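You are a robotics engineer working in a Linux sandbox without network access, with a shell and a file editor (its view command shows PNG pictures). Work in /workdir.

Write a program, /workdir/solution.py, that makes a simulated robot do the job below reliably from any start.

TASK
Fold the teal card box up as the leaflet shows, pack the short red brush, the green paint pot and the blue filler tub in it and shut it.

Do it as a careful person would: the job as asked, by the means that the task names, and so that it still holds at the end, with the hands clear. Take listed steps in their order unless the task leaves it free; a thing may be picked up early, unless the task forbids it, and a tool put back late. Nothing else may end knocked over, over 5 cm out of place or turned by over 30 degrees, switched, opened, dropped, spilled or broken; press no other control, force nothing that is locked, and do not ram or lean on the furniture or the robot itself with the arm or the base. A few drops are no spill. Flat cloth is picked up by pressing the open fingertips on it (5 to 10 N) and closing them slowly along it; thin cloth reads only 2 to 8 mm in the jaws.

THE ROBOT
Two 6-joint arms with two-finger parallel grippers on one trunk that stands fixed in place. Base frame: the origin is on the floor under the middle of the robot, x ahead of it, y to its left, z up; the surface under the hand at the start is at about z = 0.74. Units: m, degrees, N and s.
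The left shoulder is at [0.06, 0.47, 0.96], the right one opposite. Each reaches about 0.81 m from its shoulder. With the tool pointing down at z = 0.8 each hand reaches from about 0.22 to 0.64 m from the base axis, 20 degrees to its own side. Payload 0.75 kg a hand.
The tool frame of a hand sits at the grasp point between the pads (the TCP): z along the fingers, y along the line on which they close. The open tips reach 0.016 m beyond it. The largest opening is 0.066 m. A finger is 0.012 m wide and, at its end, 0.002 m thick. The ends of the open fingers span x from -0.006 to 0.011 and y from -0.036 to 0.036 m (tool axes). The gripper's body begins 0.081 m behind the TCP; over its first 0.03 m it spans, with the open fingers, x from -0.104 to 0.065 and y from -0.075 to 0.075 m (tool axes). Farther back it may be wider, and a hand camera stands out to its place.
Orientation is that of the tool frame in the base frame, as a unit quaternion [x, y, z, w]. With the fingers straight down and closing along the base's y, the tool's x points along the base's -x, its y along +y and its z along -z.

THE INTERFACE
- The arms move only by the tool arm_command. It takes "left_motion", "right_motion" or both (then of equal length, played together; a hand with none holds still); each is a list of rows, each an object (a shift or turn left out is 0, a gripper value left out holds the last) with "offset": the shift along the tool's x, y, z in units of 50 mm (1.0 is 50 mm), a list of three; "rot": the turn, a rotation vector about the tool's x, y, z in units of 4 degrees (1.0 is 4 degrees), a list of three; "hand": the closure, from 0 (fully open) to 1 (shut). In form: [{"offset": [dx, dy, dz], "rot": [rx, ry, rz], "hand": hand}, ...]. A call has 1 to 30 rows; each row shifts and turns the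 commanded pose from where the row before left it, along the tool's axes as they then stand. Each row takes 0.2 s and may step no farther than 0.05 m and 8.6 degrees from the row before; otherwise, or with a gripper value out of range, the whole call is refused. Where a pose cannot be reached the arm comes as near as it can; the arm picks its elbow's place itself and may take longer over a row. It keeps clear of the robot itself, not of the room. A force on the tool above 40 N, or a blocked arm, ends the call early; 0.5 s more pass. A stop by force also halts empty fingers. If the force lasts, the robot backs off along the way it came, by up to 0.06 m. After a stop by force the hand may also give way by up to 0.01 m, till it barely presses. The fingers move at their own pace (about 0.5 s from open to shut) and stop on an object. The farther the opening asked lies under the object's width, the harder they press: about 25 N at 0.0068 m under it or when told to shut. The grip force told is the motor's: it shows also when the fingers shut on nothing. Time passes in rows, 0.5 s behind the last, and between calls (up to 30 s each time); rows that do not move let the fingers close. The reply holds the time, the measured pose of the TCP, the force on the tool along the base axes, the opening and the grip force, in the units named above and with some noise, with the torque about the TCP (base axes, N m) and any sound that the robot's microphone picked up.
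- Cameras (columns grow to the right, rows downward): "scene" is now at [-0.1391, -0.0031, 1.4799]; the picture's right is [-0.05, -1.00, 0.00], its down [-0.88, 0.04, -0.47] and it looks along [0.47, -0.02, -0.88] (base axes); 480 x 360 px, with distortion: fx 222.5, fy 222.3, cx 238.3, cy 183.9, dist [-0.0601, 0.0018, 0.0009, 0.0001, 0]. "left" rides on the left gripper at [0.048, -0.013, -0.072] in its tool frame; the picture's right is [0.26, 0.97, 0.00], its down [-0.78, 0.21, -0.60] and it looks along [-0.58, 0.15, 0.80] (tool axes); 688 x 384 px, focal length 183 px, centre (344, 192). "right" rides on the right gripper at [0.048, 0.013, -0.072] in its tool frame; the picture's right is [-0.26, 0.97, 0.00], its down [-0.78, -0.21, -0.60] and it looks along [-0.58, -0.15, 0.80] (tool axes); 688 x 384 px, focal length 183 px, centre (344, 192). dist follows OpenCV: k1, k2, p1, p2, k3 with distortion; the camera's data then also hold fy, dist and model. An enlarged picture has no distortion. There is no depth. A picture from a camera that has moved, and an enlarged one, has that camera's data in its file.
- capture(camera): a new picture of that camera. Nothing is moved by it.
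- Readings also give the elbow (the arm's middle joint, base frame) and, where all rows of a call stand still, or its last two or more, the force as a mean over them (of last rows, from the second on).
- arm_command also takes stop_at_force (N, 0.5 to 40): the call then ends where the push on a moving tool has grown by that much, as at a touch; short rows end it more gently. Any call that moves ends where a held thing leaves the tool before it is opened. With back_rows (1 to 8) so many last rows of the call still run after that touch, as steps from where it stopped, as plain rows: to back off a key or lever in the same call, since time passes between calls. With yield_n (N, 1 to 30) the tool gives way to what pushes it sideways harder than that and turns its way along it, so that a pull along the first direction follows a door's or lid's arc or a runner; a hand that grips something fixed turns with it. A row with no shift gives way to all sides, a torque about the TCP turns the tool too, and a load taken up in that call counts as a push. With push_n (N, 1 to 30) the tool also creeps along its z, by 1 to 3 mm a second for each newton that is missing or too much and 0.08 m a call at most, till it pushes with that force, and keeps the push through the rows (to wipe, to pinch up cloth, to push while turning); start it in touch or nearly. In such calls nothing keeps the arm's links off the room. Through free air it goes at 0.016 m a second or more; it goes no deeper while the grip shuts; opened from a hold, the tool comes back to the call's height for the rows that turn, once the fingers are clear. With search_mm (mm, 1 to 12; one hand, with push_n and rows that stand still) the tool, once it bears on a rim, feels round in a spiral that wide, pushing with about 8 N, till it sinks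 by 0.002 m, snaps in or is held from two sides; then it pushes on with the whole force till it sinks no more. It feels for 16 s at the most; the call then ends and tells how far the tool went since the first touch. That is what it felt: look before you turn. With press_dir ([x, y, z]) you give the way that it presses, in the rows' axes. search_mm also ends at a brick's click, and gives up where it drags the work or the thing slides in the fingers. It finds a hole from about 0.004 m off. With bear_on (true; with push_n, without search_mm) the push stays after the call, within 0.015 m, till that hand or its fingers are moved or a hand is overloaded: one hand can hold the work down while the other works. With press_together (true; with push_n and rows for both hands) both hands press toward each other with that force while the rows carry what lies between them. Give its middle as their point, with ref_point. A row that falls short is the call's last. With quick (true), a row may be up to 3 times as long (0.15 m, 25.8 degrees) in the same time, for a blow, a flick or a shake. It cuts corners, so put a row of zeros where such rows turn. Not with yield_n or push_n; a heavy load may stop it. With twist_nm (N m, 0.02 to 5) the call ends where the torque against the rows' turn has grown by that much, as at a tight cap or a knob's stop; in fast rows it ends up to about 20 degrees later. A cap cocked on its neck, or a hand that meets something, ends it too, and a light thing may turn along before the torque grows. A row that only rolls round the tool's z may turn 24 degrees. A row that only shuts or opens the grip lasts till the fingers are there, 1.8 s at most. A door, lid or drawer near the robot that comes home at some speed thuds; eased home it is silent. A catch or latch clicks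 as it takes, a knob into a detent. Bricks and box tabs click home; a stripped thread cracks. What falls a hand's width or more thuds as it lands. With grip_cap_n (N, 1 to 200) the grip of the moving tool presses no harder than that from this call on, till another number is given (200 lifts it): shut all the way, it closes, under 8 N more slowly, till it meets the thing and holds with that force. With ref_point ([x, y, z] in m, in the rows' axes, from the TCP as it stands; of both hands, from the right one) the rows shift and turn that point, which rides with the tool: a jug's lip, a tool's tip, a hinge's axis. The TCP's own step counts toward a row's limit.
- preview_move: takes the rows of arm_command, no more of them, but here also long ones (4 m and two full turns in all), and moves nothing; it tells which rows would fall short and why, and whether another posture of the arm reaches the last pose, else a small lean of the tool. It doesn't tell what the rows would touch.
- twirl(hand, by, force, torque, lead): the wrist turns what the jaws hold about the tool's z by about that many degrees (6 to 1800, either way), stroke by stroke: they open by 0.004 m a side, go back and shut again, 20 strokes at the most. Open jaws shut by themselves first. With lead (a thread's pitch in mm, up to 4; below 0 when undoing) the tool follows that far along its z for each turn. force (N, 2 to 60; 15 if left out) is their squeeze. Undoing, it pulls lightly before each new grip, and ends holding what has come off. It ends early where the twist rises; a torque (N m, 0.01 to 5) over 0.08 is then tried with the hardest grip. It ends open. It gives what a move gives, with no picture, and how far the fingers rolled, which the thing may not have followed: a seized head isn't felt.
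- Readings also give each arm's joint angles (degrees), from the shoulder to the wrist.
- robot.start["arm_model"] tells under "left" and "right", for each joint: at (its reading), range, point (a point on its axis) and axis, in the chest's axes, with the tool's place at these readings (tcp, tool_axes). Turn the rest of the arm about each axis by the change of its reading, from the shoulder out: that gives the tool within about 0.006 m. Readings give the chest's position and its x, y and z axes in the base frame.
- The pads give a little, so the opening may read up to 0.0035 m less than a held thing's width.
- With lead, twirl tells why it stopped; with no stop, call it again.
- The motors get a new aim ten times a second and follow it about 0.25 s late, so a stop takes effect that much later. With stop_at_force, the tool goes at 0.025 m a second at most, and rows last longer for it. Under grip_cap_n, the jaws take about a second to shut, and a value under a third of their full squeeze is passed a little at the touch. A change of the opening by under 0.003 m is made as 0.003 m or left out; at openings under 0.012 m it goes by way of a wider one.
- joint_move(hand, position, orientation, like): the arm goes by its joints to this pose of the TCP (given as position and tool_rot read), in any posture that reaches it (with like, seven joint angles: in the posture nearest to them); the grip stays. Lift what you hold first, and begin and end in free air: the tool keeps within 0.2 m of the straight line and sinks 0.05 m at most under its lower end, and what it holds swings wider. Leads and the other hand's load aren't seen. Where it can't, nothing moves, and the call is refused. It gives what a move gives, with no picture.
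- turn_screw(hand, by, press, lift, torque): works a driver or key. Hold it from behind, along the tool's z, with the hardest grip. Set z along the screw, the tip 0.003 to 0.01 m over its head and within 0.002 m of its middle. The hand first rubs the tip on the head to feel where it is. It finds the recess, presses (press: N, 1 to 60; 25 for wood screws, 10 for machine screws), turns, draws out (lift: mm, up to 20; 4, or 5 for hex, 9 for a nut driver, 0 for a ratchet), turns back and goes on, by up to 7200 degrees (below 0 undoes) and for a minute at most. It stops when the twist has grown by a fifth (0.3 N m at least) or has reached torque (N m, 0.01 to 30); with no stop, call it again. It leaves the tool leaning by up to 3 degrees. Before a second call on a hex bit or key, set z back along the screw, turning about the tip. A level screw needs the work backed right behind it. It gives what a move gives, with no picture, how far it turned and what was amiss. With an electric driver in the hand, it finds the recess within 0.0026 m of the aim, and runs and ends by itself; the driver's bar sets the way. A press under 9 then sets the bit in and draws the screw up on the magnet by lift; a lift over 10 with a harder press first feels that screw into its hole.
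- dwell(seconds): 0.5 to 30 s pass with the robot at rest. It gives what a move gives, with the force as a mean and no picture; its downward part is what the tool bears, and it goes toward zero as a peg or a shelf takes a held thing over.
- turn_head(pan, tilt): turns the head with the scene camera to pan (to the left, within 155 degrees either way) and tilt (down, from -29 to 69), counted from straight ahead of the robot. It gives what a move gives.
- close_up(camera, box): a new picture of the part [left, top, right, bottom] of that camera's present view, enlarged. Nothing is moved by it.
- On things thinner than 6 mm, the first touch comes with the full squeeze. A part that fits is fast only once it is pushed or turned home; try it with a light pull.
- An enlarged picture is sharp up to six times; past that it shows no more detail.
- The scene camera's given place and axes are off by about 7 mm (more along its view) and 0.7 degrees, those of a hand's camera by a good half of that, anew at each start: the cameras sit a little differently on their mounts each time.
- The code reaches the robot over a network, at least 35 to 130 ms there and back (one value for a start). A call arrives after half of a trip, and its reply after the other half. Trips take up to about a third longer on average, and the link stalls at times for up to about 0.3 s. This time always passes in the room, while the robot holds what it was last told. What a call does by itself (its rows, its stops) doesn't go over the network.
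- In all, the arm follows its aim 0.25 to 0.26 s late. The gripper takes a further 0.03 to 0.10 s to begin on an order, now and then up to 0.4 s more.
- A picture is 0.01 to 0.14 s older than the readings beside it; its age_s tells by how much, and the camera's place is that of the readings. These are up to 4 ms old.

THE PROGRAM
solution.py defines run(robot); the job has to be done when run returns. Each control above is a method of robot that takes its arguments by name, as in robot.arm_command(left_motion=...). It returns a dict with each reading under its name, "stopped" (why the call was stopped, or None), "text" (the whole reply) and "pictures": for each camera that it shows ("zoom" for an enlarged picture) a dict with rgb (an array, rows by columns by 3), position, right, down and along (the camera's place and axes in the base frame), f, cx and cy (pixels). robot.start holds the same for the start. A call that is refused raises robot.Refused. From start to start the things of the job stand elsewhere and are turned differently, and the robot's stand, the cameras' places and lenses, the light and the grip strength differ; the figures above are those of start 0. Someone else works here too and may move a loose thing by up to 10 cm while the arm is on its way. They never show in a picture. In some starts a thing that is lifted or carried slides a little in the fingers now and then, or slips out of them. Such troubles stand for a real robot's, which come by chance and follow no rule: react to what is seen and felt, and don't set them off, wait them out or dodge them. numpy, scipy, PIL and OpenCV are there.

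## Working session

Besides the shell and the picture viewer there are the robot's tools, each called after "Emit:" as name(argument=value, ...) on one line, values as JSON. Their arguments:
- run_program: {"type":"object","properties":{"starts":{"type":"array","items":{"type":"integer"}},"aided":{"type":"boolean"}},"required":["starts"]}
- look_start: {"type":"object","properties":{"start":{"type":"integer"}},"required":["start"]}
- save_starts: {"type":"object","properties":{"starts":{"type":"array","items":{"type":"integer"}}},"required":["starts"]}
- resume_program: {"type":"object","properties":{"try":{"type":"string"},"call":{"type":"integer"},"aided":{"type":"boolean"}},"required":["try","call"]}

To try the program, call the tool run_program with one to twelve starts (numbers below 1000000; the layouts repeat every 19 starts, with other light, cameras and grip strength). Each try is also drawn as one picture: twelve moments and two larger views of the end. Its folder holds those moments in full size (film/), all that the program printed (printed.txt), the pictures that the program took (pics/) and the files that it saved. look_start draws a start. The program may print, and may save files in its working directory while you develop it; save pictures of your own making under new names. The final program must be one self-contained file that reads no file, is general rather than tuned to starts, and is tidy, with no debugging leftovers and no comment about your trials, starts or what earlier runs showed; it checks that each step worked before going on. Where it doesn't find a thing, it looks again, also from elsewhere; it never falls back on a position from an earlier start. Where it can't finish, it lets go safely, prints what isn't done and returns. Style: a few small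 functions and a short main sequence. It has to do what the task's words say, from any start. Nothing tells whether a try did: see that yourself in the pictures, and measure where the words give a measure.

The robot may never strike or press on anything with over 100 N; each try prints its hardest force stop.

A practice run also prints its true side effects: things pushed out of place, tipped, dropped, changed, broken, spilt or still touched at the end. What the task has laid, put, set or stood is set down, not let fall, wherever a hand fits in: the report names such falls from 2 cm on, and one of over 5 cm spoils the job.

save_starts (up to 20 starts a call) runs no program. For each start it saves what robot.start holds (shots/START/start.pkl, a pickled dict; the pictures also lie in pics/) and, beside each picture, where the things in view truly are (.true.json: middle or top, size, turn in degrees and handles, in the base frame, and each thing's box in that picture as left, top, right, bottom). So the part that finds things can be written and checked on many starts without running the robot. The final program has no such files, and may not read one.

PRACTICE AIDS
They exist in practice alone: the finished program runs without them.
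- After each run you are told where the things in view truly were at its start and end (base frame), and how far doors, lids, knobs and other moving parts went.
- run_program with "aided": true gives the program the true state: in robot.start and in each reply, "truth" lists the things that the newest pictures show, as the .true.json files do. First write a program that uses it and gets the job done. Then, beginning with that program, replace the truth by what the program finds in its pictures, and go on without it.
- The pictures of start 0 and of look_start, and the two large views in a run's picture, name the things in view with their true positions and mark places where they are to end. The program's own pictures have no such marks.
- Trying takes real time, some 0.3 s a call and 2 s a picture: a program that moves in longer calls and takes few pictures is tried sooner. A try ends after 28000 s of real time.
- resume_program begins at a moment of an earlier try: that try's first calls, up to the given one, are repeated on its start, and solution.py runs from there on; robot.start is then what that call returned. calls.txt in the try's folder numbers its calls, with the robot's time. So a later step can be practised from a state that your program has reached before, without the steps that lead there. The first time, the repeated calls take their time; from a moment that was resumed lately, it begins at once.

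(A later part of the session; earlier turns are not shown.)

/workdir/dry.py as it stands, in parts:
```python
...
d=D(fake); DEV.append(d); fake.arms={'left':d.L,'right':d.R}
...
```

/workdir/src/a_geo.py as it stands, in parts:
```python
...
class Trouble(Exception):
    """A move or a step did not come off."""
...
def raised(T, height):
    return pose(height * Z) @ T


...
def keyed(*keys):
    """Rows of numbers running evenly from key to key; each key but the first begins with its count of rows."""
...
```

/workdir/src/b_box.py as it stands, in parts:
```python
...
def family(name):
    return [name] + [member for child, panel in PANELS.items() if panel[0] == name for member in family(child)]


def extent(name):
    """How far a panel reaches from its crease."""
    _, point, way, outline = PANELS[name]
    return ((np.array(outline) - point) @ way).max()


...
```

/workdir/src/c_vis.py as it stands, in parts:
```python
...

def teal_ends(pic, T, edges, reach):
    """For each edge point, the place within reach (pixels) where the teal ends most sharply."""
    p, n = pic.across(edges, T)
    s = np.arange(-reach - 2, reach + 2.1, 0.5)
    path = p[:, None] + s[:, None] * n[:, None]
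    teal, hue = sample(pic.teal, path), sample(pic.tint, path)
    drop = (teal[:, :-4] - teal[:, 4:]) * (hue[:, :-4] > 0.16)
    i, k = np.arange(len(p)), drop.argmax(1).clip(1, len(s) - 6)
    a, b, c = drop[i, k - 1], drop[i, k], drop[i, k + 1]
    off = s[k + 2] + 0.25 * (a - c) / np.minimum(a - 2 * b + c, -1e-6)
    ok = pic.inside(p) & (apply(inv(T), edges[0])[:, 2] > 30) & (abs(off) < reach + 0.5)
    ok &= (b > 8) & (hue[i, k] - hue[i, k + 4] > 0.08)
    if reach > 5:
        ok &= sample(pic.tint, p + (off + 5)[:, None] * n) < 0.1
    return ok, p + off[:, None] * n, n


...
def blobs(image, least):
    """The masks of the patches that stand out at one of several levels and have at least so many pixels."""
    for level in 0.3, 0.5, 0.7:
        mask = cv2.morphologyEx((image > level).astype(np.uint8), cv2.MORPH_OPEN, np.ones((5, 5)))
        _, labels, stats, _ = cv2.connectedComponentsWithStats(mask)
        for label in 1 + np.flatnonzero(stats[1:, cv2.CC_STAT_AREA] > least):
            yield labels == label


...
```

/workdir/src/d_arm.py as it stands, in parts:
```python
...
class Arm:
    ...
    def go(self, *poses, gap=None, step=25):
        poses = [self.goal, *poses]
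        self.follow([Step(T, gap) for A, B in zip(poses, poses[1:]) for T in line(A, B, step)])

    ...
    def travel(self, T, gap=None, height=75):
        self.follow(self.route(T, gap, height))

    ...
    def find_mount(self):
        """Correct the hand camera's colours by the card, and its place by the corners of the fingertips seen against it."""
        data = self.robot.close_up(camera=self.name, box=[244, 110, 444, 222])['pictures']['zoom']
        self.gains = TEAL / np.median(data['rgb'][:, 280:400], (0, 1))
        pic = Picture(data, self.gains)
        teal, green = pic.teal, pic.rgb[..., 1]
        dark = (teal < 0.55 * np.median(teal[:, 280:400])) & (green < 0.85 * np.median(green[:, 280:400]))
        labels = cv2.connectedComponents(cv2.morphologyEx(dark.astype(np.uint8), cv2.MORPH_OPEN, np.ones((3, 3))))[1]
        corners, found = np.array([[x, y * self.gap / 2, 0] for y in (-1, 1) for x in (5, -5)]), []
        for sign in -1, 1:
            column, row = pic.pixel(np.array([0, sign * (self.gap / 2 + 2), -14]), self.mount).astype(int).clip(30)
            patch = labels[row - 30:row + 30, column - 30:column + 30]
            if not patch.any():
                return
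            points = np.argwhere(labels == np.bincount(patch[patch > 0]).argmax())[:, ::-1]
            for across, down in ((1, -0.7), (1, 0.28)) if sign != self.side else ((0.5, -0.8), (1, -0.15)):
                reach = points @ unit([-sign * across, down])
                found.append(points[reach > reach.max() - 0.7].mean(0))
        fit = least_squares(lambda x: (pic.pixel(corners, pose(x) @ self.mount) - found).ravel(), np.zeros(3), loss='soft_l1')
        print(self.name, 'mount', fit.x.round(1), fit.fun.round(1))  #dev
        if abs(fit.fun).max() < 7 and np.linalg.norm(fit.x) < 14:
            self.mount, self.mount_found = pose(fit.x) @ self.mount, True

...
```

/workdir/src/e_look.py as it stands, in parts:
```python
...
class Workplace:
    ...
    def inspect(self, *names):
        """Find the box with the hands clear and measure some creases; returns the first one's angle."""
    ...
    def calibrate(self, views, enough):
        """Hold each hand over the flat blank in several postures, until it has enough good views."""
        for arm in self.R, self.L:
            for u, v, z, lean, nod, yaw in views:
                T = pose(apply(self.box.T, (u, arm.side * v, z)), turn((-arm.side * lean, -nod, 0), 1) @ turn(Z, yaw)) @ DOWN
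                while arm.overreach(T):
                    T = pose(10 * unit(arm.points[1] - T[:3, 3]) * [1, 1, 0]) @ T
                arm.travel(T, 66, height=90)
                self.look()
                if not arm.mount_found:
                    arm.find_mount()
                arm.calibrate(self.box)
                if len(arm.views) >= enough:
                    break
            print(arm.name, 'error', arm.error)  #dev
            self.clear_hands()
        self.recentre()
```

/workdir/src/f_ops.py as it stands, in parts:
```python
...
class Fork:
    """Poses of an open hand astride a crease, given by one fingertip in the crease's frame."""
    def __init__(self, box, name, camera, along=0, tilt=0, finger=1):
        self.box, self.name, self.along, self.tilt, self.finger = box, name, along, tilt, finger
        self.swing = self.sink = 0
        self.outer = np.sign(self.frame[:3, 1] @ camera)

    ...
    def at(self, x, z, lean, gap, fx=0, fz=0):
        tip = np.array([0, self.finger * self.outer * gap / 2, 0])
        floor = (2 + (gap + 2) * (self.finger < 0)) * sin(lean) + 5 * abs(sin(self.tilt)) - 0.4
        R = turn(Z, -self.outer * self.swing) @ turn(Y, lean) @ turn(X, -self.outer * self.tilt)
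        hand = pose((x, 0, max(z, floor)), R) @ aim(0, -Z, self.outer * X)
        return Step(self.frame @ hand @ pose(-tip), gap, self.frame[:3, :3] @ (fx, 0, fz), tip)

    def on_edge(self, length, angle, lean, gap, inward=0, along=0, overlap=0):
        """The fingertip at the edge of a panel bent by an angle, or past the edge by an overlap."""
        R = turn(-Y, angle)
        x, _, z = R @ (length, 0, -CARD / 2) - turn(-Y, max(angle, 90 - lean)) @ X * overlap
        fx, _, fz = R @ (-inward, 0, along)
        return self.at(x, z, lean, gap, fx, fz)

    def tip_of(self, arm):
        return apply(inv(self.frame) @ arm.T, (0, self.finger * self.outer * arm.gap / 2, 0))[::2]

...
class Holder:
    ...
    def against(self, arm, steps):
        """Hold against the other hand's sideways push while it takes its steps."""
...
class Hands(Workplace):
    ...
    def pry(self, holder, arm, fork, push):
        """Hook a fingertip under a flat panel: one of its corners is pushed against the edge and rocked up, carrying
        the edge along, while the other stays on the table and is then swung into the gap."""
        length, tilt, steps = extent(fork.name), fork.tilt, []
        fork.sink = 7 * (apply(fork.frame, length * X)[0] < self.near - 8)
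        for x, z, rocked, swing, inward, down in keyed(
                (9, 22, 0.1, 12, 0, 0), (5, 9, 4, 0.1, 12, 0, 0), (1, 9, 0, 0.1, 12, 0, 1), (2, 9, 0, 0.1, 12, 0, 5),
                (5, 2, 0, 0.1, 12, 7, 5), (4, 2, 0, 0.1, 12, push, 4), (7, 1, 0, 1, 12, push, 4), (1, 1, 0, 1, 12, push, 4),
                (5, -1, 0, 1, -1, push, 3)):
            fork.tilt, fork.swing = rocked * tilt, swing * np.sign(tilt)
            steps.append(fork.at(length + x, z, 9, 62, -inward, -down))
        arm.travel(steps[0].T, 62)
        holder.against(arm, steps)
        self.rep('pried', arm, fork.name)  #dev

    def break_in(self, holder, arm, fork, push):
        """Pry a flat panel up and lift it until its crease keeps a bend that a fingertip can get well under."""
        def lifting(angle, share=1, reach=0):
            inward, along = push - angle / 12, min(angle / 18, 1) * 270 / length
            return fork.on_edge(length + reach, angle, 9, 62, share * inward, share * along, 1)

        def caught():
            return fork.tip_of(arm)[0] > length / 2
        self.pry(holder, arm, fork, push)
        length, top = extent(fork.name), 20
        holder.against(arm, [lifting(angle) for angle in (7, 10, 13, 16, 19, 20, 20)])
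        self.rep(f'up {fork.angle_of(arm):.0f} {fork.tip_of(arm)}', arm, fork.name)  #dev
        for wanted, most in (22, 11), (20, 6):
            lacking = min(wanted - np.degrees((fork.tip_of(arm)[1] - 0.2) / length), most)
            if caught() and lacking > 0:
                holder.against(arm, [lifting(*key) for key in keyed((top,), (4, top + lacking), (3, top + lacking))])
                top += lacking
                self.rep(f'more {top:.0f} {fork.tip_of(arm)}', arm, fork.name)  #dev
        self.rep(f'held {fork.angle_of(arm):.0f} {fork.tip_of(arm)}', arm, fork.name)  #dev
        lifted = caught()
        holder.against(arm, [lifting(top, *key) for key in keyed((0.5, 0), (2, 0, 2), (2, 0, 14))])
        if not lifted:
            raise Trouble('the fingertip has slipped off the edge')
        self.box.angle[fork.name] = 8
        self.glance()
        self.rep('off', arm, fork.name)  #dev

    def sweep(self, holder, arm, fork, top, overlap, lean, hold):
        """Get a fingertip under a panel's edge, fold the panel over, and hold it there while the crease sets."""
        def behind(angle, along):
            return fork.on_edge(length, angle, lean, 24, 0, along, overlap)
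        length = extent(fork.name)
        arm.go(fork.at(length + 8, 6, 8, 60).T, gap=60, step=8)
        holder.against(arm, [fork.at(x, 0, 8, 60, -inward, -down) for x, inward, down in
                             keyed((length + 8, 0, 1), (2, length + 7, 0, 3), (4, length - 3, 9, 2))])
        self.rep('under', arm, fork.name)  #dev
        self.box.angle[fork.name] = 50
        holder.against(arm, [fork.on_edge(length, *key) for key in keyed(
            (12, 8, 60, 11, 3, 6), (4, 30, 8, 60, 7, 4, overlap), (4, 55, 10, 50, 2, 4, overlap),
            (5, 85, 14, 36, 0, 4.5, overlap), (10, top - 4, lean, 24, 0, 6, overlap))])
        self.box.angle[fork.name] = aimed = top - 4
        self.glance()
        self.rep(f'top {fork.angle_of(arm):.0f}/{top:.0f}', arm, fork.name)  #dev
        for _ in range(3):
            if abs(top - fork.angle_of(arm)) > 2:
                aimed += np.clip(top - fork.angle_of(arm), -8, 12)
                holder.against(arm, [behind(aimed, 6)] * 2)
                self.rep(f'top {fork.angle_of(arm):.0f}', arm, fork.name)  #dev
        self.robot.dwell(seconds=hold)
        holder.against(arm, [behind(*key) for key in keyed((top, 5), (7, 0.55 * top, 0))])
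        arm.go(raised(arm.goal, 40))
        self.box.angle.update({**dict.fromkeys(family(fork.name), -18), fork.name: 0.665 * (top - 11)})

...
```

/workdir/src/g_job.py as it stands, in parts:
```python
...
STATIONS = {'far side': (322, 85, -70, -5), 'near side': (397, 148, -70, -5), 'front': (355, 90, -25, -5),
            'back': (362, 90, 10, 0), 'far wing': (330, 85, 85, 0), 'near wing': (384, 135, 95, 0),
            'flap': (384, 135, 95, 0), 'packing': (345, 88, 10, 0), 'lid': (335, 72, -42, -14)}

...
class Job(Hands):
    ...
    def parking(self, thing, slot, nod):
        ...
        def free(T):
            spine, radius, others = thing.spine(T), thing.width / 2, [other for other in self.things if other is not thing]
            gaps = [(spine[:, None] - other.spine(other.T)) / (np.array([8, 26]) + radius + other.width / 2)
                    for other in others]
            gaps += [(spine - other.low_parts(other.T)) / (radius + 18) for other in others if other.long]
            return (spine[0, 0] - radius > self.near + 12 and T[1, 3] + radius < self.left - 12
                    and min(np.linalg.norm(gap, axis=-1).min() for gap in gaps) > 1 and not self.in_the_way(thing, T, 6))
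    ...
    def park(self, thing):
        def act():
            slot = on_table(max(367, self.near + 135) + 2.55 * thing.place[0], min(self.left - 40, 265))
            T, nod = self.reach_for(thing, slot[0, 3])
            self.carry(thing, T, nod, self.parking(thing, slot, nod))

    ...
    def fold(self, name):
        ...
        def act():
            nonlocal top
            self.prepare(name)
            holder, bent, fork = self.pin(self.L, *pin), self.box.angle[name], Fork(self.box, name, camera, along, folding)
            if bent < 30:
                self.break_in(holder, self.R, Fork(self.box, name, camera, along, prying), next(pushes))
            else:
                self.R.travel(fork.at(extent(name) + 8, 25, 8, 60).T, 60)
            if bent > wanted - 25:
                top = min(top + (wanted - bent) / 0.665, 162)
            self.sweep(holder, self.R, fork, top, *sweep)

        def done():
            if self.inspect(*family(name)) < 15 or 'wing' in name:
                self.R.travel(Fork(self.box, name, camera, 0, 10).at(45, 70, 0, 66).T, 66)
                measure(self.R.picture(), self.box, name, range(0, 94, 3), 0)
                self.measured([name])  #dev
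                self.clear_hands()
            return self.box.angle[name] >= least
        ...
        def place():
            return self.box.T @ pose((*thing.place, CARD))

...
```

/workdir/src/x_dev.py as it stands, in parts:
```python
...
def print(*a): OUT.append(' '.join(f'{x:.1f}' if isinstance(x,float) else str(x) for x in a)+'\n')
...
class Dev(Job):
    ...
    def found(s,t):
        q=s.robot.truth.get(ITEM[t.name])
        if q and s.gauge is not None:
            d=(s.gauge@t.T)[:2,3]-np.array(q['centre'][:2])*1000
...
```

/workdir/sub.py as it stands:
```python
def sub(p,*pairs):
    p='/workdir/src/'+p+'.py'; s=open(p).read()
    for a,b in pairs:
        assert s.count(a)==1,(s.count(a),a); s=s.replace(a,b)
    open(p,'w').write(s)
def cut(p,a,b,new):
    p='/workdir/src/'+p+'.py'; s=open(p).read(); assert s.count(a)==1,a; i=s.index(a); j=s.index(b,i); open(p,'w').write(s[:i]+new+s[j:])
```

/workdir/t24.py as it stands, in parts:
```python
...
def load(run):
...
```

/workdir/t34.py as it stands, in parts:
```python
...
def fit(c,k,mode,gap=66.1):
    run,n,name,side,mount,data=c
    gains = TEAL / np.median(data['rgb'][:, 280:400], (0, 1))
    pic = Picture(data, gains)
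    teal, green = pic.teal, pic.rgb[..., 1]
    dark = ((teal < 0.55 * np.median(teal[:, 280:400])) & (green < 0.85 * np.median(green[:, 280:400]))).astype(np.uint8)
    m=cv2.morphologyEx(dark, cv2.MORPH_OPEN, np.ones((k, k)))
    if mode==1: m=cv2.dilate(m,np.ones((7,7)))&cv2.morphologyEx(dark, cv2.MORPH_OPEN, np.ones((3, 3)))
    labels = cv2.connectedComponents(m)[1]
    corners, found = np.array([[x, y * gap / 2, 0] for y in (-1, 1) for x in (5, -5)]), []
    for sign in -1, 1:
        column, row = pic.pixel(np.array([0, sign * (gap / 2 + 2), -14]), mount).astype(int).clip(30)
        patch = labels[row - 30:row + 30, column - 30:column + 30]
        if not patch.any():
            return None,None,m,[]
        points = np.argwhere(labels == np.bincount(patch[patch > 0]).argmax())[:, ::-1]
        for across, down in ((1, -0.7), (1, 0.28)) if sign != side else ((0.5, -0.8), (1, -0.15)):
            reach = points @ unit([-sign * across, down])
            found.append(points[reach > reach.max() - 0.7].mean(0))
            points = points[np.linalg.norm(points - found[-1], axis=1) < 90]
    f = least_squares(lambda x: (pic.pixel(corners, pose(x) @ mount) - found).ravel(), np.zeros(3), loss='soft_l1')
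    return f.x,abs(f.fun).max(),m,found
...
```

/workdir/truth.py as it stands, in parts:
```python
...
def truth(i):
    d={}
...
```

```bash
cd /workdir && cat > e.py <<'E'
from sub import *
sub('d_arm',
("""        dark = (teal < 0.55 * np.median(teal[:, 280:400])) & (green < 0.85 * np.median(green[:, 280:400]))
        labels = cv2.connectedComponents(cv2.morphologyEx(dark.astype(np.uint8), cv2.MORPH_OPEN, np.ones((3, 3))))[1]
""","""        dark = (teal < 0.55 * np.median(teal[:, 280:400])) & (green < 0.85 * np.median(green[:, 280:400]))
        labels = cv2.connectedComponents(opened(dark, 3) & cv2.dilate(opened(dark, 13), np.ones((7, 7))))[1]
"""),
("""                found.append(points[reach > reach.max() - 0.7].mean(0))
""","""                found.append(points[reach > reach.max() - 0.7].mean(0))
                points = points[np.linalg.norm(points - found[-1], axis=1) < 90]
"""),
("np.linalg.norm(fit.x) < 14:","np.linalg.norm(fit.x) < 30:"))
sub('c_vis',
("""def teal_ends(pic""",'''def opened(mask, size):
    """A mask without its parts that are narrower than a size."""
    return cv2.morphologyEx(mask.astype(np.uint8), cv2.MORPH_OPEN, np.ones((size, size)))


def teal_ends(pic'''),
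("""        mask = cv2.morphologyEx((image > level).astype(np.uint8), cv2.MORPH_OPEN, np.ones((5, 5)))
        _, labels, stats, _ = cv2.connectedComponentsWithStats(mask)
""","""        _, labels, stats, _ = cv2.connectedComponentsWithStats(opened(image > level, 5))
"""))
sub('e_look',("if len(arm.views) >= enough:","if len(arm.views) >= enough and arm.mount_found:"))
sub('f_ops',
("""
        def caught():
            return fork.tip_of(arm)[0] > length / 2
""",""),
("if caught() and lacking > 0:","if fork.tip_of(arm)[0] > length / 2 and lacking > 0:"),
("""        lifted = caught()
""",""),
("""        if not lifted:
            raise Trouble('the fingertip has slipped off the edge')
""",""))
sub('g_job',("if self.inspect(*family(name)) < 15 or 'wing' in name:","if self.inspect(*family(name)) < 45 or 'wing' in name:"))
E
python3 e.py; grep -n "slipped off" runs/0[56]*/out.txt | cut -c1-120 | tail -20; sed -n 1,200p dry.py
```

```text
runs/065_start141/out.txt:82:folding the near side up: the fingertip has slipped off the edge
runs/065_start141/out.txt:143:folding the far wing up: the fingertip has slipped off the edge
runs/065_start81/out.txt:86:folding the near side up: the fingertip has slipped off the edge
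runs/065_start81/out.txt:154:folding the far wing up: the fingertip has slipped off the edge
runs/065_start89/out.txt:84:folding the near side up: the fingertip has slipped off the edge
runs/065_start89/out.txt:139:folding the far wing up: the fingertip has slipped off the edge
runs/065_start89/out.txt:165:folding the near wing up: the fingertip has slipped off the edge
runs/065_start90/out.txt:133:folding the far wing up: the fingertip has slipped off the edge
runs/066_start127/out.txt:94:folding the near side up: the fingertip has slipped off the edge
runs/066_start127/out.txt:109:folding the near side up: the fingertip has slipped off the edge
runs/066_start127/out.txt:139:folding the near side up: the fingertip has slipped off the edge
runs/066_start141/out.txt:72:folding the near side up: the fingertip has slipped off the edge
runs/066_start141/out.txt:98:folding the near side up: the fingertip has slipped off the edge
runs/066_start141/out.txt:178:folding the far wing up: the fingertip has slipped off the edge
runs/066_start141/out.txt:195:folding the far wing up: the fingertip has slipped off the edge
runs/066_start141/out.txt:214:folding the far wing up: the fingertip has slipped off the edge
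runs/066_start155/out.txt:87:folding the near side up: the fingertip has slipped off the edge
runs/066_start155/out.txt:94:folding the near side up: the fingertip has slipped off the edge
runs/066_start156/out.txt:65:folding the near side up: the fingertip has slipped off the edge
runs/066_start157/out.txt:86:folding the near side up: the fingertip has slipped off the edge
#!/usr/bin/env python3
"""dry.py start [-v]: kinematic run of solution.py with clearance checks per call"""
import sys,pickle,numpy as np
from scipy.spatial import cKDTree
from scipy.spatial.transform import Rotation
import solution as S
from truth import truth
def cube(x,y,s,d=8):
    g=[np.linspace(a,b,max(2,int((b-a)/d)+1)) for a,b in (x,y,s)]; P=np.stack(np.meshgrid(*g,indexing='ij'),-1)
    m=np.ones(P.shape[:3],bool); m[1:-1,1:-1,1:-1]=0; return P[m]*[1,1,-1]
def body(side): return np.vstack([cube((-25,25),(-75,75),(97,125)),cube((15,63),(-25-13*side,25-13*side),(72,115)),cube((-107,0),(-25,25),(122,170)),cube((-30,30),(-35,35),(125,240))])
BODY={1:body(1),-1:body(-1)}
def fingers(gap):
    P=[]
    for s in np.arange(0,97,4.):
        w=min(5+.3*s,25); t=min(2+.38*s,30)
        for x in np.linspace(-w,w,5):
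            for y in (0,t): P+=[(x,gap/2+y,-s),(x,-gap/2-y,-s)]
    return np.array(P)
def box_cloud(box):
    out={}
    for n,(_,_,_,o) in S.PANELS.items():
        o=np.array(o,np.float32); g=np.stack(np.meshgrid(np.arange(o[:,0].min(),o[:,0].max(),5),np.arange(o[:,1].min(),o[:,1].max(),5)),-1).reshape(-1,2)
        g=np.array([p for p in g if S.cv2.pointPolygonTest(o,(float(p[0]),float(p[1])),False)>=0]+[a+(b-a)*t for a,b in zip(o,np.roll(o,1,0)) for t in np.linspace(0,1,20)])
        out[n]=np.c_[g,np.full(len(g),1.4)]
    return out
CLOUD=box_cloud(None)
class Fake:
    Refused=RuntimeError
    def __init__(s,n):
        s.start=pickle.load(open(f'shots/{n}/start.pkl','rb')); s.start['truth']=list(truth(n).values()); s.steps=[]; s.t=0; s.arms={}; s.gap={'left':66,'right':66}; s.n=0
    def reply(s):
        r={'stopped':None,'time_s':s.t,'text':'','heard':'click'}
        for n,a in s.arms.items():
            T=a.chain(a.aimed)[0]@S.inv(S.TIP)
            r.update({n+'_position':T[:3,3]/1000,n+'_tool_rot':Rotation.from_matrix(T[:3,:3]).as_quat(),n+'_joint angles':np.insert(a.aimed,2,0),n+'_finger_gap':max(s.gap[n],HELD[n])/1000,n+'_contact_force':[0,0,0],n+'_grip_force':0})
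        return r
    def arm_command(s,**k):
        s.t+=0.7+0.2*max(len(v) for a,v in k.items() if a.endswith('motion'))
        if s.steps:
            W={}
            def low(k,v,info=''):
                if k not in W or v<W[k][0]: W[k]=(v,info)
            box=DEV[0].box; cl={n:S.apply(box.panel(n),P) for n,P in CLOUD.items()}; names=np.concatenate([[n]*len(P) for n,P in cl.items()]); tree=cKDTree(np.vstack(list(cl.values())))
            for a,T,gap,q in s.steps[::-1][::1 if len(s.steps)<8 else 3][::-1]:
                if gap is not None: s.gap[a.name]=gap
                B=S.apply(T,BODY[a.side]); F=S.apply(T,fingers(s.gap[a.name])); o=s.arms['left' if a.name=='right' else 'right']; O=S.apply(o.goal,np.vstack([BODY[o.side],fingers(s.gap[o.name])])); A=np.vstack([B,F])
                low('hands',cKDTree(O).query(A)[0].min()); low('platform',np.maximum(A[:,0]-175,A[:,2]-833).min()); low('table',B[:,2].min()-740)
                dd,ii=tree.query(B); low('body-box',dd.min(),names[ii[dd.argmin()]])
                for t in DEV[0].things:
                    if t.T is not None and t is not DEV[0].carried: low('thing',np.maximum(np.linalg.norm(A[:,None,:2]-t.spine(t.T),axis=-1).min(1)-t.width/2,A[:,2]-t.T[2,3]-t.height).min(),t.name)
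                dd,ii=STAND.query(A); low('leaflet',dd.min(),str(STAND.data[ii[dd.argmin()]].round()))
                low('reach',600-np.linalg.norm(T[:3,3]-216*T[:3,2]-[60,470*a.side,960])); low('J5',min(q[4],126-q[4])); low('J46',175-max(abs(q[3]),abs(q[5]))); low('maxx',600-A[A[:,2]<900,0].max(initial=0))
            lim=dict(hands=11,platform=18,table=15,reach=8,J5=13,J46=8,maxx=-999,thing=5,leaflet=14); lim['body-box']=8
            bad={k:v for k,v in W.items() if v[0]<lim[k] or '-v' in sys.argv}
            import inspect
            if bad: S.print('  !!',a.name,'/'.join(f'{f.function}:{f.lineno}' for f in inspect.stack()[3:8] if f.function not in('follow','against','ensure','work','act','<module>')),' '.join(f'{k}={v[0]:.0f}{v[1]}' for k,v in bad.items()),'q',q.round())
        for a,T,gap,q in s.steps:
            if gap is not None: s.gap[a.name]=gap
        s.steps=[]; return s.reply()
    def joint_move(s,**k): s.t+=2; return s.reply()
    def turn_head(s,**k): return s.reply()
    def dwell(s,seconds): s.t+=seconds; return s.reply()
    def capture(s,camera): return {'pictures':{camera:s.start['pictures'][camera]}}
    def close_up(s,camera,box): return {'pictures':{'zoom':s.start['pictures'][camera]}}
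DEV=[]; N=int(sys.argv[1]); fake=Fake(N); S.RESUME=None; S.STOP=99; TR=truth(N); HELD={'left':0,'right':0}
def stand(x,y,yaw):
    P=[(-85+150*t,v,265*t) for t in np.linspace(0,1,50) for v in np.linspace(-210,210,70)]+[(-85+a*162+b*107,v,195*b) for a in np.linspace(0,1,25) for b in np.linspace(0,1-a,25) for v in(-120,120)]+[(u,v,2) for u in np.linspace(-96,96,20) for v in np.linspace(-210,210,60)]
    return S.apply(S.on_table(x,y,yaw+90),P)
LF=pickle.load(open('stands.pkl','rb')).get(N%19,{}).get(False,(700,50,-90))
STAND=cKDTree(np.vstack([stand(*LF),stand(*{17:(576,-330),5:(576,-530),9:(576,-530),4:(626,-360)}.get(N%19,(LF[0]-20,-450)),90)]))
old=S.Arm.command_for
def cf(a,step):
    r=old(a,step); fake.steps.append((a,step.T,step.gap,a.aimed)); return r
S.Arm.command_for=cf
D=S.Dev
def bearings(d):
    fake.arms={'left':d.L,'right':d.R}; d.clear_hands(); d.box.T=S.true_box(TR).T; pic=S.Picture(fake.start['pictures']['scene']); fit=S.locate_camera(pic,pic.T,d.box,(8,5,3,2,2))
    if fit: pic.T=fit[0]
    d.near,d.left=S.table_edges(pic); S.print('edges',d.near,d.left)
    for t in d.things: q=TR[S.ITEM[t.name]]; t.T=S.on_table(*np.array(q['centre'][:2])*1000,q['yaw'])
D.get_bearings=bearings
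for n in 'look glance rep snap mark find'.split(): setattr(D,n,lambda *a,**k:None)
D.inspect=lambda d,*n:d.box.angle[n[0]]; D.inspect_lid=lambda d:d.box.angle['lid']+d.box.angle['back wall']; S.measure=lambda *a:None; S.Thing.find=lambda *a:None; S.Arm.picture=S.Arm.find_mount=lambda a:None; D.measured=lambda *a:None; S.Arm.calibrate=lambda a,b:a.views.append(0); D.recentre=lambda d:None
_c,_g,_a=D.carry,D.grip_wall,D.astride
def carry(d,thing,T,nod,to):
    S.print('   carry',thing.name,T[:2,3],S.heading(T[:3,0]),'nod',nod,'->',to[:2,3]); HELD['left']=thing.width-1; d.carried=thing; _c(d,thing,T,nod,to); d.carried=None; thing.T=to; HELD['left']=0
def grip(d,arm,*a): HELD[arm.name]=3; h=_g(d,arm,*a); HELD[arm.name]=0; return h
def astride(d,arm,wall,lid,*a):
    d.box.angle.update({'back wall':max(wall,41),'lid':lid}); return _a(d,arm,wall,lid,*a)
D.carry,D.grip_wall,D.astride,D.carried=carry,grip,astride,None
d=D(fake); DEV.append(d); fake.arms={'left':d.L,'right':d.R}
try: S.work(d)
except Exception:
    import traceback; S.print(traceback.format_exc()[-700:])
O=[l for l in S.OUT if not l.startswith(('left e','right e','hand sees','span'))]; O=[l for l,m in zip(O,O[1:]+['==']) if not(l.strip().startswith('==') and not m.startswith('  !!'))]
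print('#####',N); print(''.join(l for l in dict.fromkeys(O) if '-c' in sys.argv or not l.startswith(('   carry','edges')))[:2500],'time',round(fake.t))
```

```bash
cd /workdir && grep -h -B1 "slipped off" runs/06[5-8]*/out.txt runs/070*/out.txt | grep held | cut -c1-150 | head -40; grep -h " held " runs/070_start206/out.txt | cut -c1-200
```

```text
[148] . held 142 [-25.   21.6] box [398.7 -67.5  -0. ] [ 0.1 -0.1 -7.8] nS=0 | gap 62.1 err [ 63.9 -25.5   1.1] F [-2. -1.  4.]
[415] . held 77 [ 6.8 24.1] box [376.7  98.    0.1] [ 0.  -0.   3.3] FL=78 | gap 62.7 err [-6.7 25.7  8.6] F [  2.  10. -10.]
[145] . held 136 [-22.1  22.9] box [386.  -77.3   0.1] [ 0.  -0.1 -7.5] nS=0 | gap 61.9 err [ 61.1 -22.5   2.3] F [-1. -0.  4.]
[173] . held 143 [-27.4  22.3] box [394.8 -66.6   0.2] [ 0.   0.  -7.5] nS=0 | gap 62.1 err [ 66.8 -26.1   2.6] F [ 1.  3. -1.]
[341] . held 156 [-10.6   6.2] box [342.8  87.5   0. ] [ 0.  -0.   1.4] fW=0 | gap 62.3 err [-45.3  24.3  -3.1] F [2. 1. 3.]
[187] . held 132 [-19.7  24. ] box [391.2 -76.8  -0. ] [ 0.  -0.1 -6.8] nS=0 | gap 61.8 err [ 58.3 -22.    2.9] F [0. 1. 0.]
[362] . held 163 [-15.5   6.3] box [344.3  84.5   0.5] [ 0.1 -0.  -0.3] fW=1 | gap 62.0 err [-48.3  21.2  -6.8] F [2. 1. 1.]
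[173] . held 139 [-25.3  23.7] box [395.6 -64.    0. ] [ 0.  -0.1 -7.7] nS=1 | gap 61.4 err [ 64.3 -24.7   3.8] F [ 1.  3. -2.]
[325] . held 168 [-14.8   4.7] box [335.2  92.4   0.1] [ 0.  -0.   1.6] fW=1 | gap 62.4 err [-47.5  21.9  -9.2] F [2. 1. 3.]
[383] . held 113 [-8.6 23.8] box [377.1  97.3   0. ] [ 0.1 -0.1  0. ] nW=3 | gap 61.4 err [ 39.9 -15.2   6.8] F [-2. -2.  4.]
[320] . held 162 [-14.6   6.1] box [346.7  91.8   0.3] [-0.  -0.   0.7] fW=1 | gap 62.1 err [-47.3  22.7  -7.4] F [1. 0. 2.]
[197] . held 22 [33.2 12.2] box [409.2 -64.8  -0.1] [ 0.1 -0.1  0.5] nS=14 | gap 64.8 err [  7.2 -10.   -9.8] F [15.  2. -4.]
[231] . held 137 [-22.4  22.8] box [406.  -66.7  -0. ] [ 0.1 -0.   0.8] nS=0 | gap 61.9 err [ 61.1 -28.9   1.7] F [-1. -1.  5.]
[298] . held 137 [-22.5  23.1] box [404.7 -66.   -0. ] [ 0.  -0.1 -1.5] nS=0 | gap 62.1 err [ 61.5 -28.2   2.5] F [ 1.  3. -1.]
[152] . held 141 [-26.5  23.4] box [399.  -66.5   0. ] [-0.  -0.1 -6.7] nS=0 | gap 61.9 err [ 65.5 -25.4   2.8] F [-0.  0.  3.]
[208] . held 134 [-21.9  24.5] box [403.1 -63.9   0. ] [ 0.1 -0.   0.5] nS=0 | gap 61.9 err [ 60.7 -27.9   3.8] F [ 1.  2. -2.]
[421] . held 170 [-19.5   4.8] box [334.6  85.9   0.1] [ 0.1  0.  -0.5] fW=0 | gap 62.3 err [-51.3  22.7 -10.3] F [2. 1. 2.]
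[462] . held 99 [0.3 7.2] box [335.6  85.7  -0. ] [-0. -0. -1.] fW=0 | gap 61.6 err [-34.1  15.6  -2.4] F [-4.  0.  0.]
[505] . held 27 [23.5 10.4] box [344.   85.8   0. ] [ 0.   0.1 -5.7] fW=15 | gap 65.1 err [-8.1 -5.7 -9.5] F [-21.  -2.   2.]
[181] . held 75 [ 6.8 20.5] box [392.2 -71.4  -0. ] [ 0.1 -0.  -5. ] nS=74 | gap 63.0 err [36.4 -6.   8.1] F [ 4. -6.  0.]
[196] . held 71 [ 5.9 12.8] box [391.7 -71.    0.2] [-0.   0.  -4.6] nS=74 | gap 63.0 err [ 37.3 -12.9   0.1] F [ 4. -3.  4.]
[134] . held 139 [-24.9  23.4] box [399.3 -66.5   0.1] [-0.1  0.  -2.9] nS=0 | gap 61.6 err [ 63.7 -27.4   3. ] F [ 2.  5. -4.]
[176] . held 44 [23.9 20.9] box [395.5 -68.2  -0. ] [ 0.1  0.1 -6.6] nS=55 | gap 63.1 err [19.4 -1.5  8.1] F [ 12.   3. -11.]
[387] . held 72 [ 8.7 21.9] box [372.4 101.5   0.1] [0.1 0.1 2.8] FL=83 | gap 62.4 err [-4.4 24.9 10.7] F [-1.  5. -5.]
[401] . held 59 [ 7.9 10.4] box [372.8 100.7   0.1] [-0.1  0.1  2.7] FL=80 | gap 62.7 err [-13.2  26.9   1.6] F [0. 4. 0.]
[417] . held 54 [7.6 8.1] box [373.7  99.1   0.1] [0.  0.1 2.6] FL=77 | gap 63.0 err [-15.   27.2  -0.6] F [-0.  6. -1.]
[431] . held 60 [ 8.1 11.1] box [373.9  98.2   0.1] [0.  0.1 2.5] FL=80 | gap 62.5 err [-12.   26.5   2.3] F [0. 3. 0.]
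[447] . held 59 [ 8.4 11.1] box [374.2  98.    0.1] [-0.   0.1  2.4] FL=80 | gap 62.5 err [-13.1  26.2   2.2] F [1. 5. 1.]
[140] . held 28 [38.2 18.8] box [324.2 -72.8  -0.1] [ 0.2 -0.  -6.3] fS=28 | gap 63.8 err [-2.9 -0.1 -0.1] F [-12.  -0.  -1.]
[179] . held 26 [38.7 17.5] box [389.8 -69.2  -0.1] [ 0.  -0.1 -5.4] nS=26 | gap 63.8 err [ 2.  -2.5 -2.2] F [10.  0.  2.]
STOPPED 259 stopped in row 2 (left hand): the held thing left the tool; the commanded pose is now the measured one
TEXT 259 stopped in row 2 (left hand): the held thing left the tool; the commanded pose is now the measured one
[316] . held 27 [30.4 14.2] box [323.2  83.1   0. ] [ 0. -0. -0.] fW=26 | gap 63.6 err [-3.  -0.7 -0.9] F [-11.   1.  -0.]
[355] . held 28 [31.5 14.9] box [376.2  98.1   0.2] [ 0.1 -0.1  0.7] nW=26 | gap 64.0 err [ 1.5 -3.3 -1.8] F [14.  5. -2.]
[387] . held 72 [ 8.7 21.9] box [372.4 101.5   0.1] [0.1 0.1 2.8] FL=83 | gap 62.4 err [-4.4 24.9 10.7] F [-1.  5. -5.]
[401] . held 59 [ 7.9 10.4] box [372.8 100.7   0.1] [-0.1  0.1  2.7] FL=80 | gap 62.7 err [-13.2  26.9   1.6] F [0. 4. 0.]
[417] . held 54 [7.6 8.1] box [373.7  99.1   0.1] [0.  0.1 2.6] FL=77 | gap 63.0 err [-15.   27.2  -0.6] F [-0.  6. -1.]
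[431] . held 60 [ 8.1 11.1] box [373.9  98.2   0.1] [0.  0.1 2.5] FL=80 | gap 62.5 err [-12.   26.5   2.3] F [0. 3. 0.]
[447] . held 59 [ 8.4 11.1] box [374.2  98.    0.1] [-0.   0.1  2.4] FL=80 | gap 62.5 err [-13.1  26.2   2.2] F [1. 5. 1.]
```

```bash
cd /workdir && cat > e.py <<'E'
from sub import *
sub('f_ops',
("""        holder.against(arm, [lifting(top, *key) for key in keyed((0.5, 0), (2, 0, 2), (2, 0, 14))])
""","""        past_crease = fork.tip_of(arm)[0] < 2
        holder.against(arm, [lifting(top, *key) for key in keyed((0.5, 0), (2, 0, 2), (2, 0, 14))])
        if past_crease:
            raise Trouble('the fingertip has slipped off the edge')
"""))
sub('g_job',("np.array([8, 26])","np.array([18, 26])"),("max(367, self.near + 135) + 2.55 * thing.place[0]","max(374, self.near + 142) + 2.8 * thing.place[0]"))
E
python3 e.py; ./mk 99; (./dry.py 17 -c > /tmp/d17 &  ./dry.py 5 -c > /tmp/d5; wait); cut -c1-210 /tmp/d17 /tmp/d5; python3 -c "
import pickle;d=pickle.load(open('stands.pkl','rb'))
for k in sorted(d): print(k,d[k])"
```

```text
##### 17
  !! right clear_hands:761/bearings:78/get_ready:1397 reach=5 q [ 12. -16. 130.   0.  67.  12.]
edges 231.0 494.0
== 1 locating the hands t 8.1
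  !! right clear_hands:761/calibrate:890/<lambda>:1398 leaflet=3[ 511. -205. 1005.] q [ 12. -16. 130.   0.  67.  12.]
   carry red brush [398. 197.] 30.0 nod 3.6 -> [376. 254.]
pin height 3.0
  !! right travel:636/pry:1036/break_in:1045 leaflet=5[ 520. -236.  989.] q [ 39.  45.  75.   7.  67. -61.]
  !! left pry:1037/break_in:1045 leaflet=13[ 526. -210.  838.] q [ 59.  48.  80.  39.  30. -67.]
  !! left sweep:1086 leaflet=13[ 517. -187.  994.] q [ 59.  48.  80.  39.  30. -67.]
  !! right go:623/sweep:1087 leaflet=4[ 511. -193. 1005.] q [ 34.  37.  84.  28.  67. -61.]
  !! right clear_hands:761/fold:1425 leaflet=14[ 511. -175. 1005.] q [ 12. -16. 130.   0.  67.  12.]
pin height -1.0
  !! left pry:1037/break_in:1045 platform=14 q [ 45.  54.  69.  39.  42. -76.]
== 8 folding the back ears in t 437.2
  !! right travel:636/fold_ear:1104 leaflet=3[ 529. -163.  973.] q [ 42.  50.  70.  17.  55. -57.]
  !! right travel:636/pry:1036/break_in:1045 leaflet=8[ 514. -205. 1000.] q [ 36.  42.  82.   6.  64. -69.]
  !! left pry:1037/break_in:1045 leaflet=7[ 522. -210.  821.] q [ 60.  56.  65.  31.  33. -53.]
  !! right go:623/sweep:1069 leaflet=11[ 524. -210.  829.] q [ 31.  39.  93.  25.  49. -75.]
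  !! left sweep:1070 leaflet=11[ 522. -210.  821.] q [ 60.  56.  65.  31.  33. -53.]
  !! left sweep:1086 leaflet=11[ 517. -217.  994.] q [ 60.  56.  65.  31.  33. -53.]
  !! right go:623/sweep:1087 leaflet=2[ 511. -223. 1005.] q [ 30.  35.  89.  25.  62. -71.]
  !! right clear_hands:761/fold:1425 leaflet=8[ 520. -248.  989.] q [ 12. -16. 130.   0.  67.  12.]
  !! right clear_hands:761/done:1423/fold:1425 leaflet=12[ 511. -211. 1005.] q [ 12. -16. 130.   0.  67.  12.]
  !! left pry:1037/break_in:1045 platform=15 J5=8 q [ 54.  62.  52.  29.  42. -54.]
  !! left break_in:1047 J5=12 q [ 54.  62.  52.  29.  42. -54.]
  !! left break_in:1052 J5=12 q [ 54.  62.  52.  29.  42. -54.]
  !! left pry:1037/break_in:1045 leaflet=2[ 536. -210.  857.] q [ 53.  60.  56.  26.  43. -53.]
  !! left break_in:1047 leaflet=2[ 539. -210.  865.] q [ 53.  60.  56.  26.  43. -53.]
  !! left break_in:1052 leaflet=2[ 539. -210.  865.] q [ 53.  60.  56.  26.  43. -53.]
  !! left break_in:1057 leaflet=2[ 526. -210.  838.] q [ 53.  60.  56.  26.  43. -53.]
  !! right go:623/sweep:1069 leaflet=13[ 531. -210.  854.] q [ 35.  30. 109.  11.  37.  26.]
   carry red brus time 969
##### 5
edges 234.0 299.0
   carry green pot [342. 218.] 0.0 nod 0.0 -> [274. 260.]
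   carry red brush [331.  39.] -85.0 nod 0.0 -> [376. 260.]
   carry blue tub [415.  49.] 0.0 nod 19.4 -> [479. 260.]
pin height 2.0
pin height 3.0
pin height -1.0
  !! left pry:1037/break_in:1045 platform=14 q [ 45.  54.  69.  39.  42. -76.]
  !! left pry:1037/break_in:1045 platform=15 J5=8 q [ 54.  62.  52.  29.  42. -54.]
  !! left break_in:1047 J5=12 q [ 54.  62.  52.  29.  42. -54.]
  !! left break_in:1052 J5=13 q [ 54.  62.  52.  29.  42. -54.]
   carry red brush [376. 260.] 0.0 nod 0.0 -> [345. -32.]
   carry blue tub [479. 260.] 0.0 nod 19.8 -> [381.  26.]
   carry green pot [274. 260.] 0.0 nod 0.0 -> [309.  26.]
 time 1031
0 {False: (644, 89, -90.0)}
2 {False: (651, 3, -98.0), True: (626, -480, 90.0)}
3 {False: (743, 87, -82.0)}
4 {False: (629, 122, -81.0)}
5 {False: (606, -36, -91.0)}
6 {False: (693, 2, -86.0)}
7 {False: (619, 25, -87.0)}
8 {False: (694, 202, -88.0)}
9 {False: (592, -37, -91.0)}
11 {False: (621, 101, -85.0)}
13 {False: (628, 66, -84.0)}
14 {False: (703, 71, -88.0)}
15 {True: (626, -480, 90.0), False: (658, 19, -93.0)}
16 {False: (644, 6, -85.0)}
17 {False: (592, 241, -86.0)}
18 {False: (633, 82, -88.0)}
```

```bash
cd /workdir && cat > e.py <<'E'
from sub import *
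sub('f_ops',
("""        for x, z, rocked, swing, inward, down in keyed(
                (9, 22, 0.1, 12, 0, 0), (5, 9, 4, 0.1, 12, 0, 0), (1, 9, 0, 0.1, 12, 0, 1), (2, 9, 0, 0.1, 12, 0, 5),
                (5, 2, 0, 0.1, 12, 7, 5), (4, 2, 0, 0.1, 12, push, 4), (7, 1, 0, 1, 12, push, 4), (1, 1, 0, 1, 12, push, 4),
                (5, -1, 0, 1, -1, push, 3)):
            fork.tilt, fork.swing = rocked * tilt, swing * np.sign(tilt)
            steps.append(fork.at(length + x, z, 9, 62, -inward, -down))
        arm.travel(steps[0].T, 62)
""","""        for x, z, rocked, swing, inward, down in keyed(
                (9, 22, 0.1, 12, 0, 0), (5, 9, 4, 0.1, 12, 0, 0), (1, 9, 0, 0.1, 12, 0, 1), (2, 9, 0, 0.1, 12, 0, 5),
                (5, 2, 0, 0.1, 12, 7, 5), (4, 2, 0, 0.1, 12, push, 4), (7, 1, 0, 1, 12, push, 4), (1, 1, 0, 1, 12, push, 4),
                (5, -1, 0, 1, -1, push, 3)):
            fork.tilt, fork.swing = rocked * tilt, swing * np.sign(tilt)
            steps.append(fork.at(length + x, z, 9, 62, -inward, -down))
        arm.travel(Fork(self.box, fork.name, fork.camera, fork.along).at(length + 9, 30, 0, 62).T, 62)
"""),
("""        self.box, self.name, self.along, self.tilt, self.finger = box, name, along, tilt, finger
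""","""        self.box, self.name, self.camera, self.along, self.tilt, self.finger = box, name, camera, along, tilt, finger
"""),
("""(7, 0.55 * top, 0))])
        arm.go(raised(arm.goal, 40))
""","""(7, 0.55 * top, 0))])
        arm.go(raised(fork.on_edge(length, 0.55 * top, 0, 24).T, 30))
"""))
sub('g_job',("'flap': (384, 135, 95, 0)","'flap': (335, 85, 95, 0)"),("'back': (362, 90, 10, 0)","'back': (348, 90, 10, 0)"),
("fork.at(extent(name) + 8, 25, 8, 60).T","fork.at(extent(name) + 8, 25, 0, 60).T"))
E
python3 e.py; sed -i 's/\[:2500\]/[:4000]/' dry.py; ./mk 99; (./dry.py 17 > /tmp/d17 &  ./dry.py 9 -c > /tmp/d5; wait); cut -c1-210 /tmp/d17 /tmp/d5
```

```text
##### 17
  !! right clear_hands:761/bearings:78/get_ready:1397 reach=5 q [ 12. -16. 130.   0.  67.  12.]
== 1 locating the hands t 8.1
  !! right clear_hands:761/calibrate:890/<lambda>:1398 leaflet=3[ 511. -205. 1005.] q [ 12. -16. 130.   0.  67.  12.]
pin height 3.0
  !! right travel:636/pry:1036/break_in:1045 leaflet=14[ 511. -157. 1005.] q [ 42.  41.  81.  -0.  58. -43.]
  !! left pry:1037/break_in:1045 leaflet=13[ 526. -210.  838.] q [ 59.  48.  80.  39.  30. -67.]
  !! left sweep:1086 leaflet=13[ 517. -187.  994.] q [ 59.  48.  80.  39.  30. -67.]
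pin height -1.0
  !! left pry:1037/break_in:1045 platform=14 q [ 45.  54.  69.  39.  42. -76.]
== 8 folding the back ears in t 440.0
  !! right travel:636/fold_ear:1104 leaflet=11[ 526. -150.  978.] q [ 43.  48.  74.  17.  52. -57.]
  !! right travel:636/fold_ear:1104 platform=13 q [ 61.  31. 108.   9.  26. -37.]
  !! right fold_ear:1105 platform=13 q [ 57.  35.  99.   9.  31. -41.]
  !! left pry:1037/break_in:1045 leaflet=7[ 522. -210.  821.] q [ 60.  56.  65.  31.  33. -53.]
  !! right go:623/sweep:1069 leaflet=11[ 524. -210.  829.] q [ 31.  39.  93.  25.  49. -75.]
  !! left sweep:1070 leaflet=11[ 522. -210.  821.] q [ 60.  56.  65.  31.  33. -53.]
  !! left sweep:1086 leaflet=11[ 517. -217.  994.] q [ 60.  56.  65.  31.  33. -53.]
  !! right clear_hands:761/done:1423/fold:1425 leaflet=12[ 511. -211. 1005.] q [ 12. -16. 130.   0.  67.  12.]
  !! left pry:1037/break_in:1045 platform=15 J5=8 q [ 54.  62.  52.  29.  42. -54.]
  !! left break_in:1047 J5=12 q [ 54.  62.  52.  29.  42. -54.]
  !! left break_in:1052 J5=12 q [ 54.  62.  52.  29.  42. -54.]
  !! right go:623/sweep:1087 hands=9 q [ 44.  21. 110.   0.  49.  44.]
  !! left clear_hands:759/fold:1425 hands=9 q [ 56.  46.  75.  28.  37. -53.]
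  !! left go:623/carry:1293/carry:87 thing=3green pot q [ 34.  29. 112.   0.  39.  34.]
 time 984
##### 9
edges 231.0 299.0
   carry red brush [339. 183.] -23.0 nod 0.0 -> [376. 260.]
   carry green pot [348.  70.] 20.0 nod 0.0 -> [274. 260.]
   carry blue tub [343.  -7.] 0.0 nod 19.0 -> [478.4 254. ]
pin height 2.0
pin height 3.0
pin height -1.0
  !! left pry:1037/break_in:1045 platform=14 q [ 45.  54.  69.  39.  42. -76.]
== 8 folding the back ears in t 500.7
  !! right travel:636/fold_ear:1104 platform=13 q [ 61.  31. 108.   9.  26. -37.]
  !! right fold_ear:1105 platform=13 q [ 57.  35.  99.   9.  31. -41.]
  !! left pry:1037/break_in:1045 platform=15 J5=8 q [ 54.  62.  52.  29.  42. -54.]
  !! left break_in:1047 J5=12 q [ 54.  62.  52.  29.  42. -54.]
  !! left break_in:1052 J5=12 q [ 54.  62.  52.  29.  42. -54.]
  !! right go:623/sweep:1087 hands=9 q [ 44.  21. 110.   0.  49.  44.]
  !! left clear_hands:759/fold:1425 hands=9 q [ 56.  46.  75.  28.  37. -53.]
   carry red brush [376. 260.] 0.0 nod 0.0 -> [345. -32.]
   carry blue tub [478.4 254. ] 0.0 nod 19.7 -> [381.  26.]
   carry green pot [274. 260.] 0.0 nod 0.0 -> [309.  26.]
 time 1046
```

```bash
cd /workdir && cat > e.py <<'E'
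from sub import *
sub('f_ops',("0.55 * top, 0, 24).T, 30)","0.55 * top, 8, 24).T, 30)"))
sub('g_job',("'back': (348, 90, 10, 0)","'back': (357, 90, 10, 0)"))
E
python3 e.py; ./mk 99; (./dry.py 17 -c > /tmp/d17 &  ./dry.py 4 -c > /tmp/d5; wait); cut -c1-210 /tmp/d17 /tmp/d5 | grep -v "J5=\|platform=14"
```

```text
##### 17
  !! right clear_hands:761/bearings:78/get_ready:1397 reach=5 q [ 12. -16. 130.   0.  67.  12.]
edges 231.0 494.0
== 1 locating the hands t 8.1
  !! right clear_hands:761/calibrate:890/<lambda>:1398 leaflet=3[ 511. -205. 1005.] q [ 12. -16. 130.   0.  67.  12.]
   carry red brush [398. 197.] 30.0 nod 3.6 -> [376. 254.]
pin height 3.0
  !! right travel:636/pry:1036/break_in:1045 leaflet=14[ 511. -157. 1005.] q [ 42.  41.  81.  -0.  58. -43.]
  !! left pry:1037/break_in:1045 leaflet=13[ 526. -210.  838.] q [ 59.  48.  80.  39.  30. -67.]
  !! left sweep:1086 leaflet=13[ 517. -187.  994.] q [ 59.  48.  80.  39.  30. -67.]
pin height -1.0
== 8 folding the back ears in t 439.6
  !! right travel:636/fold_ear:1104 leaflet=5[ 529. -150.  973.] q [ 42.  49.  71.  17.  54. -57.]
  !! left pry:1037/break_in:1045 leaflet=7[ 522. -210.  821.] q [ 60.  56.  65.  31.  33. -53.]
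  !! right go:623/sweep:1069 leaflet=11[ 524. -210.  829.] q [ 31.  39.  93.  25.  49. -75.]
  !! left sweep:1070 leaflet=11[ 522. -210.  821.] q [ 60.  56.  65.  31.  33. -53.]
  !! left sweep:1086 leaflet=11[ 517. -217.  994.] q [ 60.  56.  65.  31.  33. -53.]
  !! right go:623/sweep:1087 leaflet=12[ 511. -236. 1005.] q [ 31.  32.  93.  23.  55. -71.]
  !! right clear_hands:761/fold:1425 leaflet=11[ 514. -248. 1000.] q [ 12. -16. 130.   0.  67.  12.]
  !! right clear_hands:761/done:1423/fold:1425 leaflet=12[ 511. -211. 1005.] q [ 12. -16. 130.   0.  67.  12.]
   carry red brush [376. 254.] 0.0 nod 0.0 -> [345. -32.]
  !! left go:623/carry:1293/carry:87 thing=3green pot q [ 34.  29. 112.   0.  39.  34.]
   carry blue tub [299. 372.] 0.0 nod 0.0 -> [381.  26.]
   carry green pot [378. 315.] 0.0 nod 0.0 -> [309.  26.]
 time 983
##### 4
edges 231.0 494.0
   carry green pot [284. 169.] 0.0 nod 0.0 -> [274. 236.]
pin height 2.0
pin height -1.0
pin height 3.0
   carry red brush [298. 301.] -28.0 nod 0.0 -> [345. -32.]
   carry blue tub [436. 267.] 0.0 nod 11.2 -> [381.  26.]
   carry green pot [274. 236.] 0.0 nod 0.0 -> [309.  26.]
 time 989
```

```bash
cd /workdir && cat > e.py <<'E'
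from sub import *
sub('g_job',("np.array([18, 26])","np.array([18, 31])"))
E
python3 e.py; ./mk 99; cat sm bi
```

```text
#!/bin/bash
# sm RUN : short summary of every start of a run
for d in runs/${1}_*; do echo "#### $d"; grep -v "^  File\|^    [a-z~^]\|^Traceback\|held thing left\|^TEXT\|view\|error\|mount\|\] \. \|^hand sees.*\[.*\] yaw\|^span\|^correction\|^recentred\|aside t\|~~~\|^end t" $d/out.txt | cut -c1-110 | awk '/^== /{printf "\n%s(%s) ",$2,$NF; next} /measured/{sub(/ at .*/,""); sub(/.*measured /,""); printf "%s; ",$0; next} {printf "\n    %s\n",$0}' | grep -v '^$' | tr '\n' ' ' | sed -E 's/ {4,}/\n    /g'; echo; done
#!/bin/bash
for d in runs/$1_*; do echo -n "${d:9}: "; awk '/== [0-9]+ fold/{printf " |%s:", $2} /\. held/{match($0,/(fS|nS|fW|nW|FL)=-?[0-9]+/); printf " %s", substr($0,RSTART+3,RLENGTH-3)} /^STOPPED.*force/{printf " S"} /^ALL DONE/{printf " DONE"}' $d/out.txt; echo; done
```

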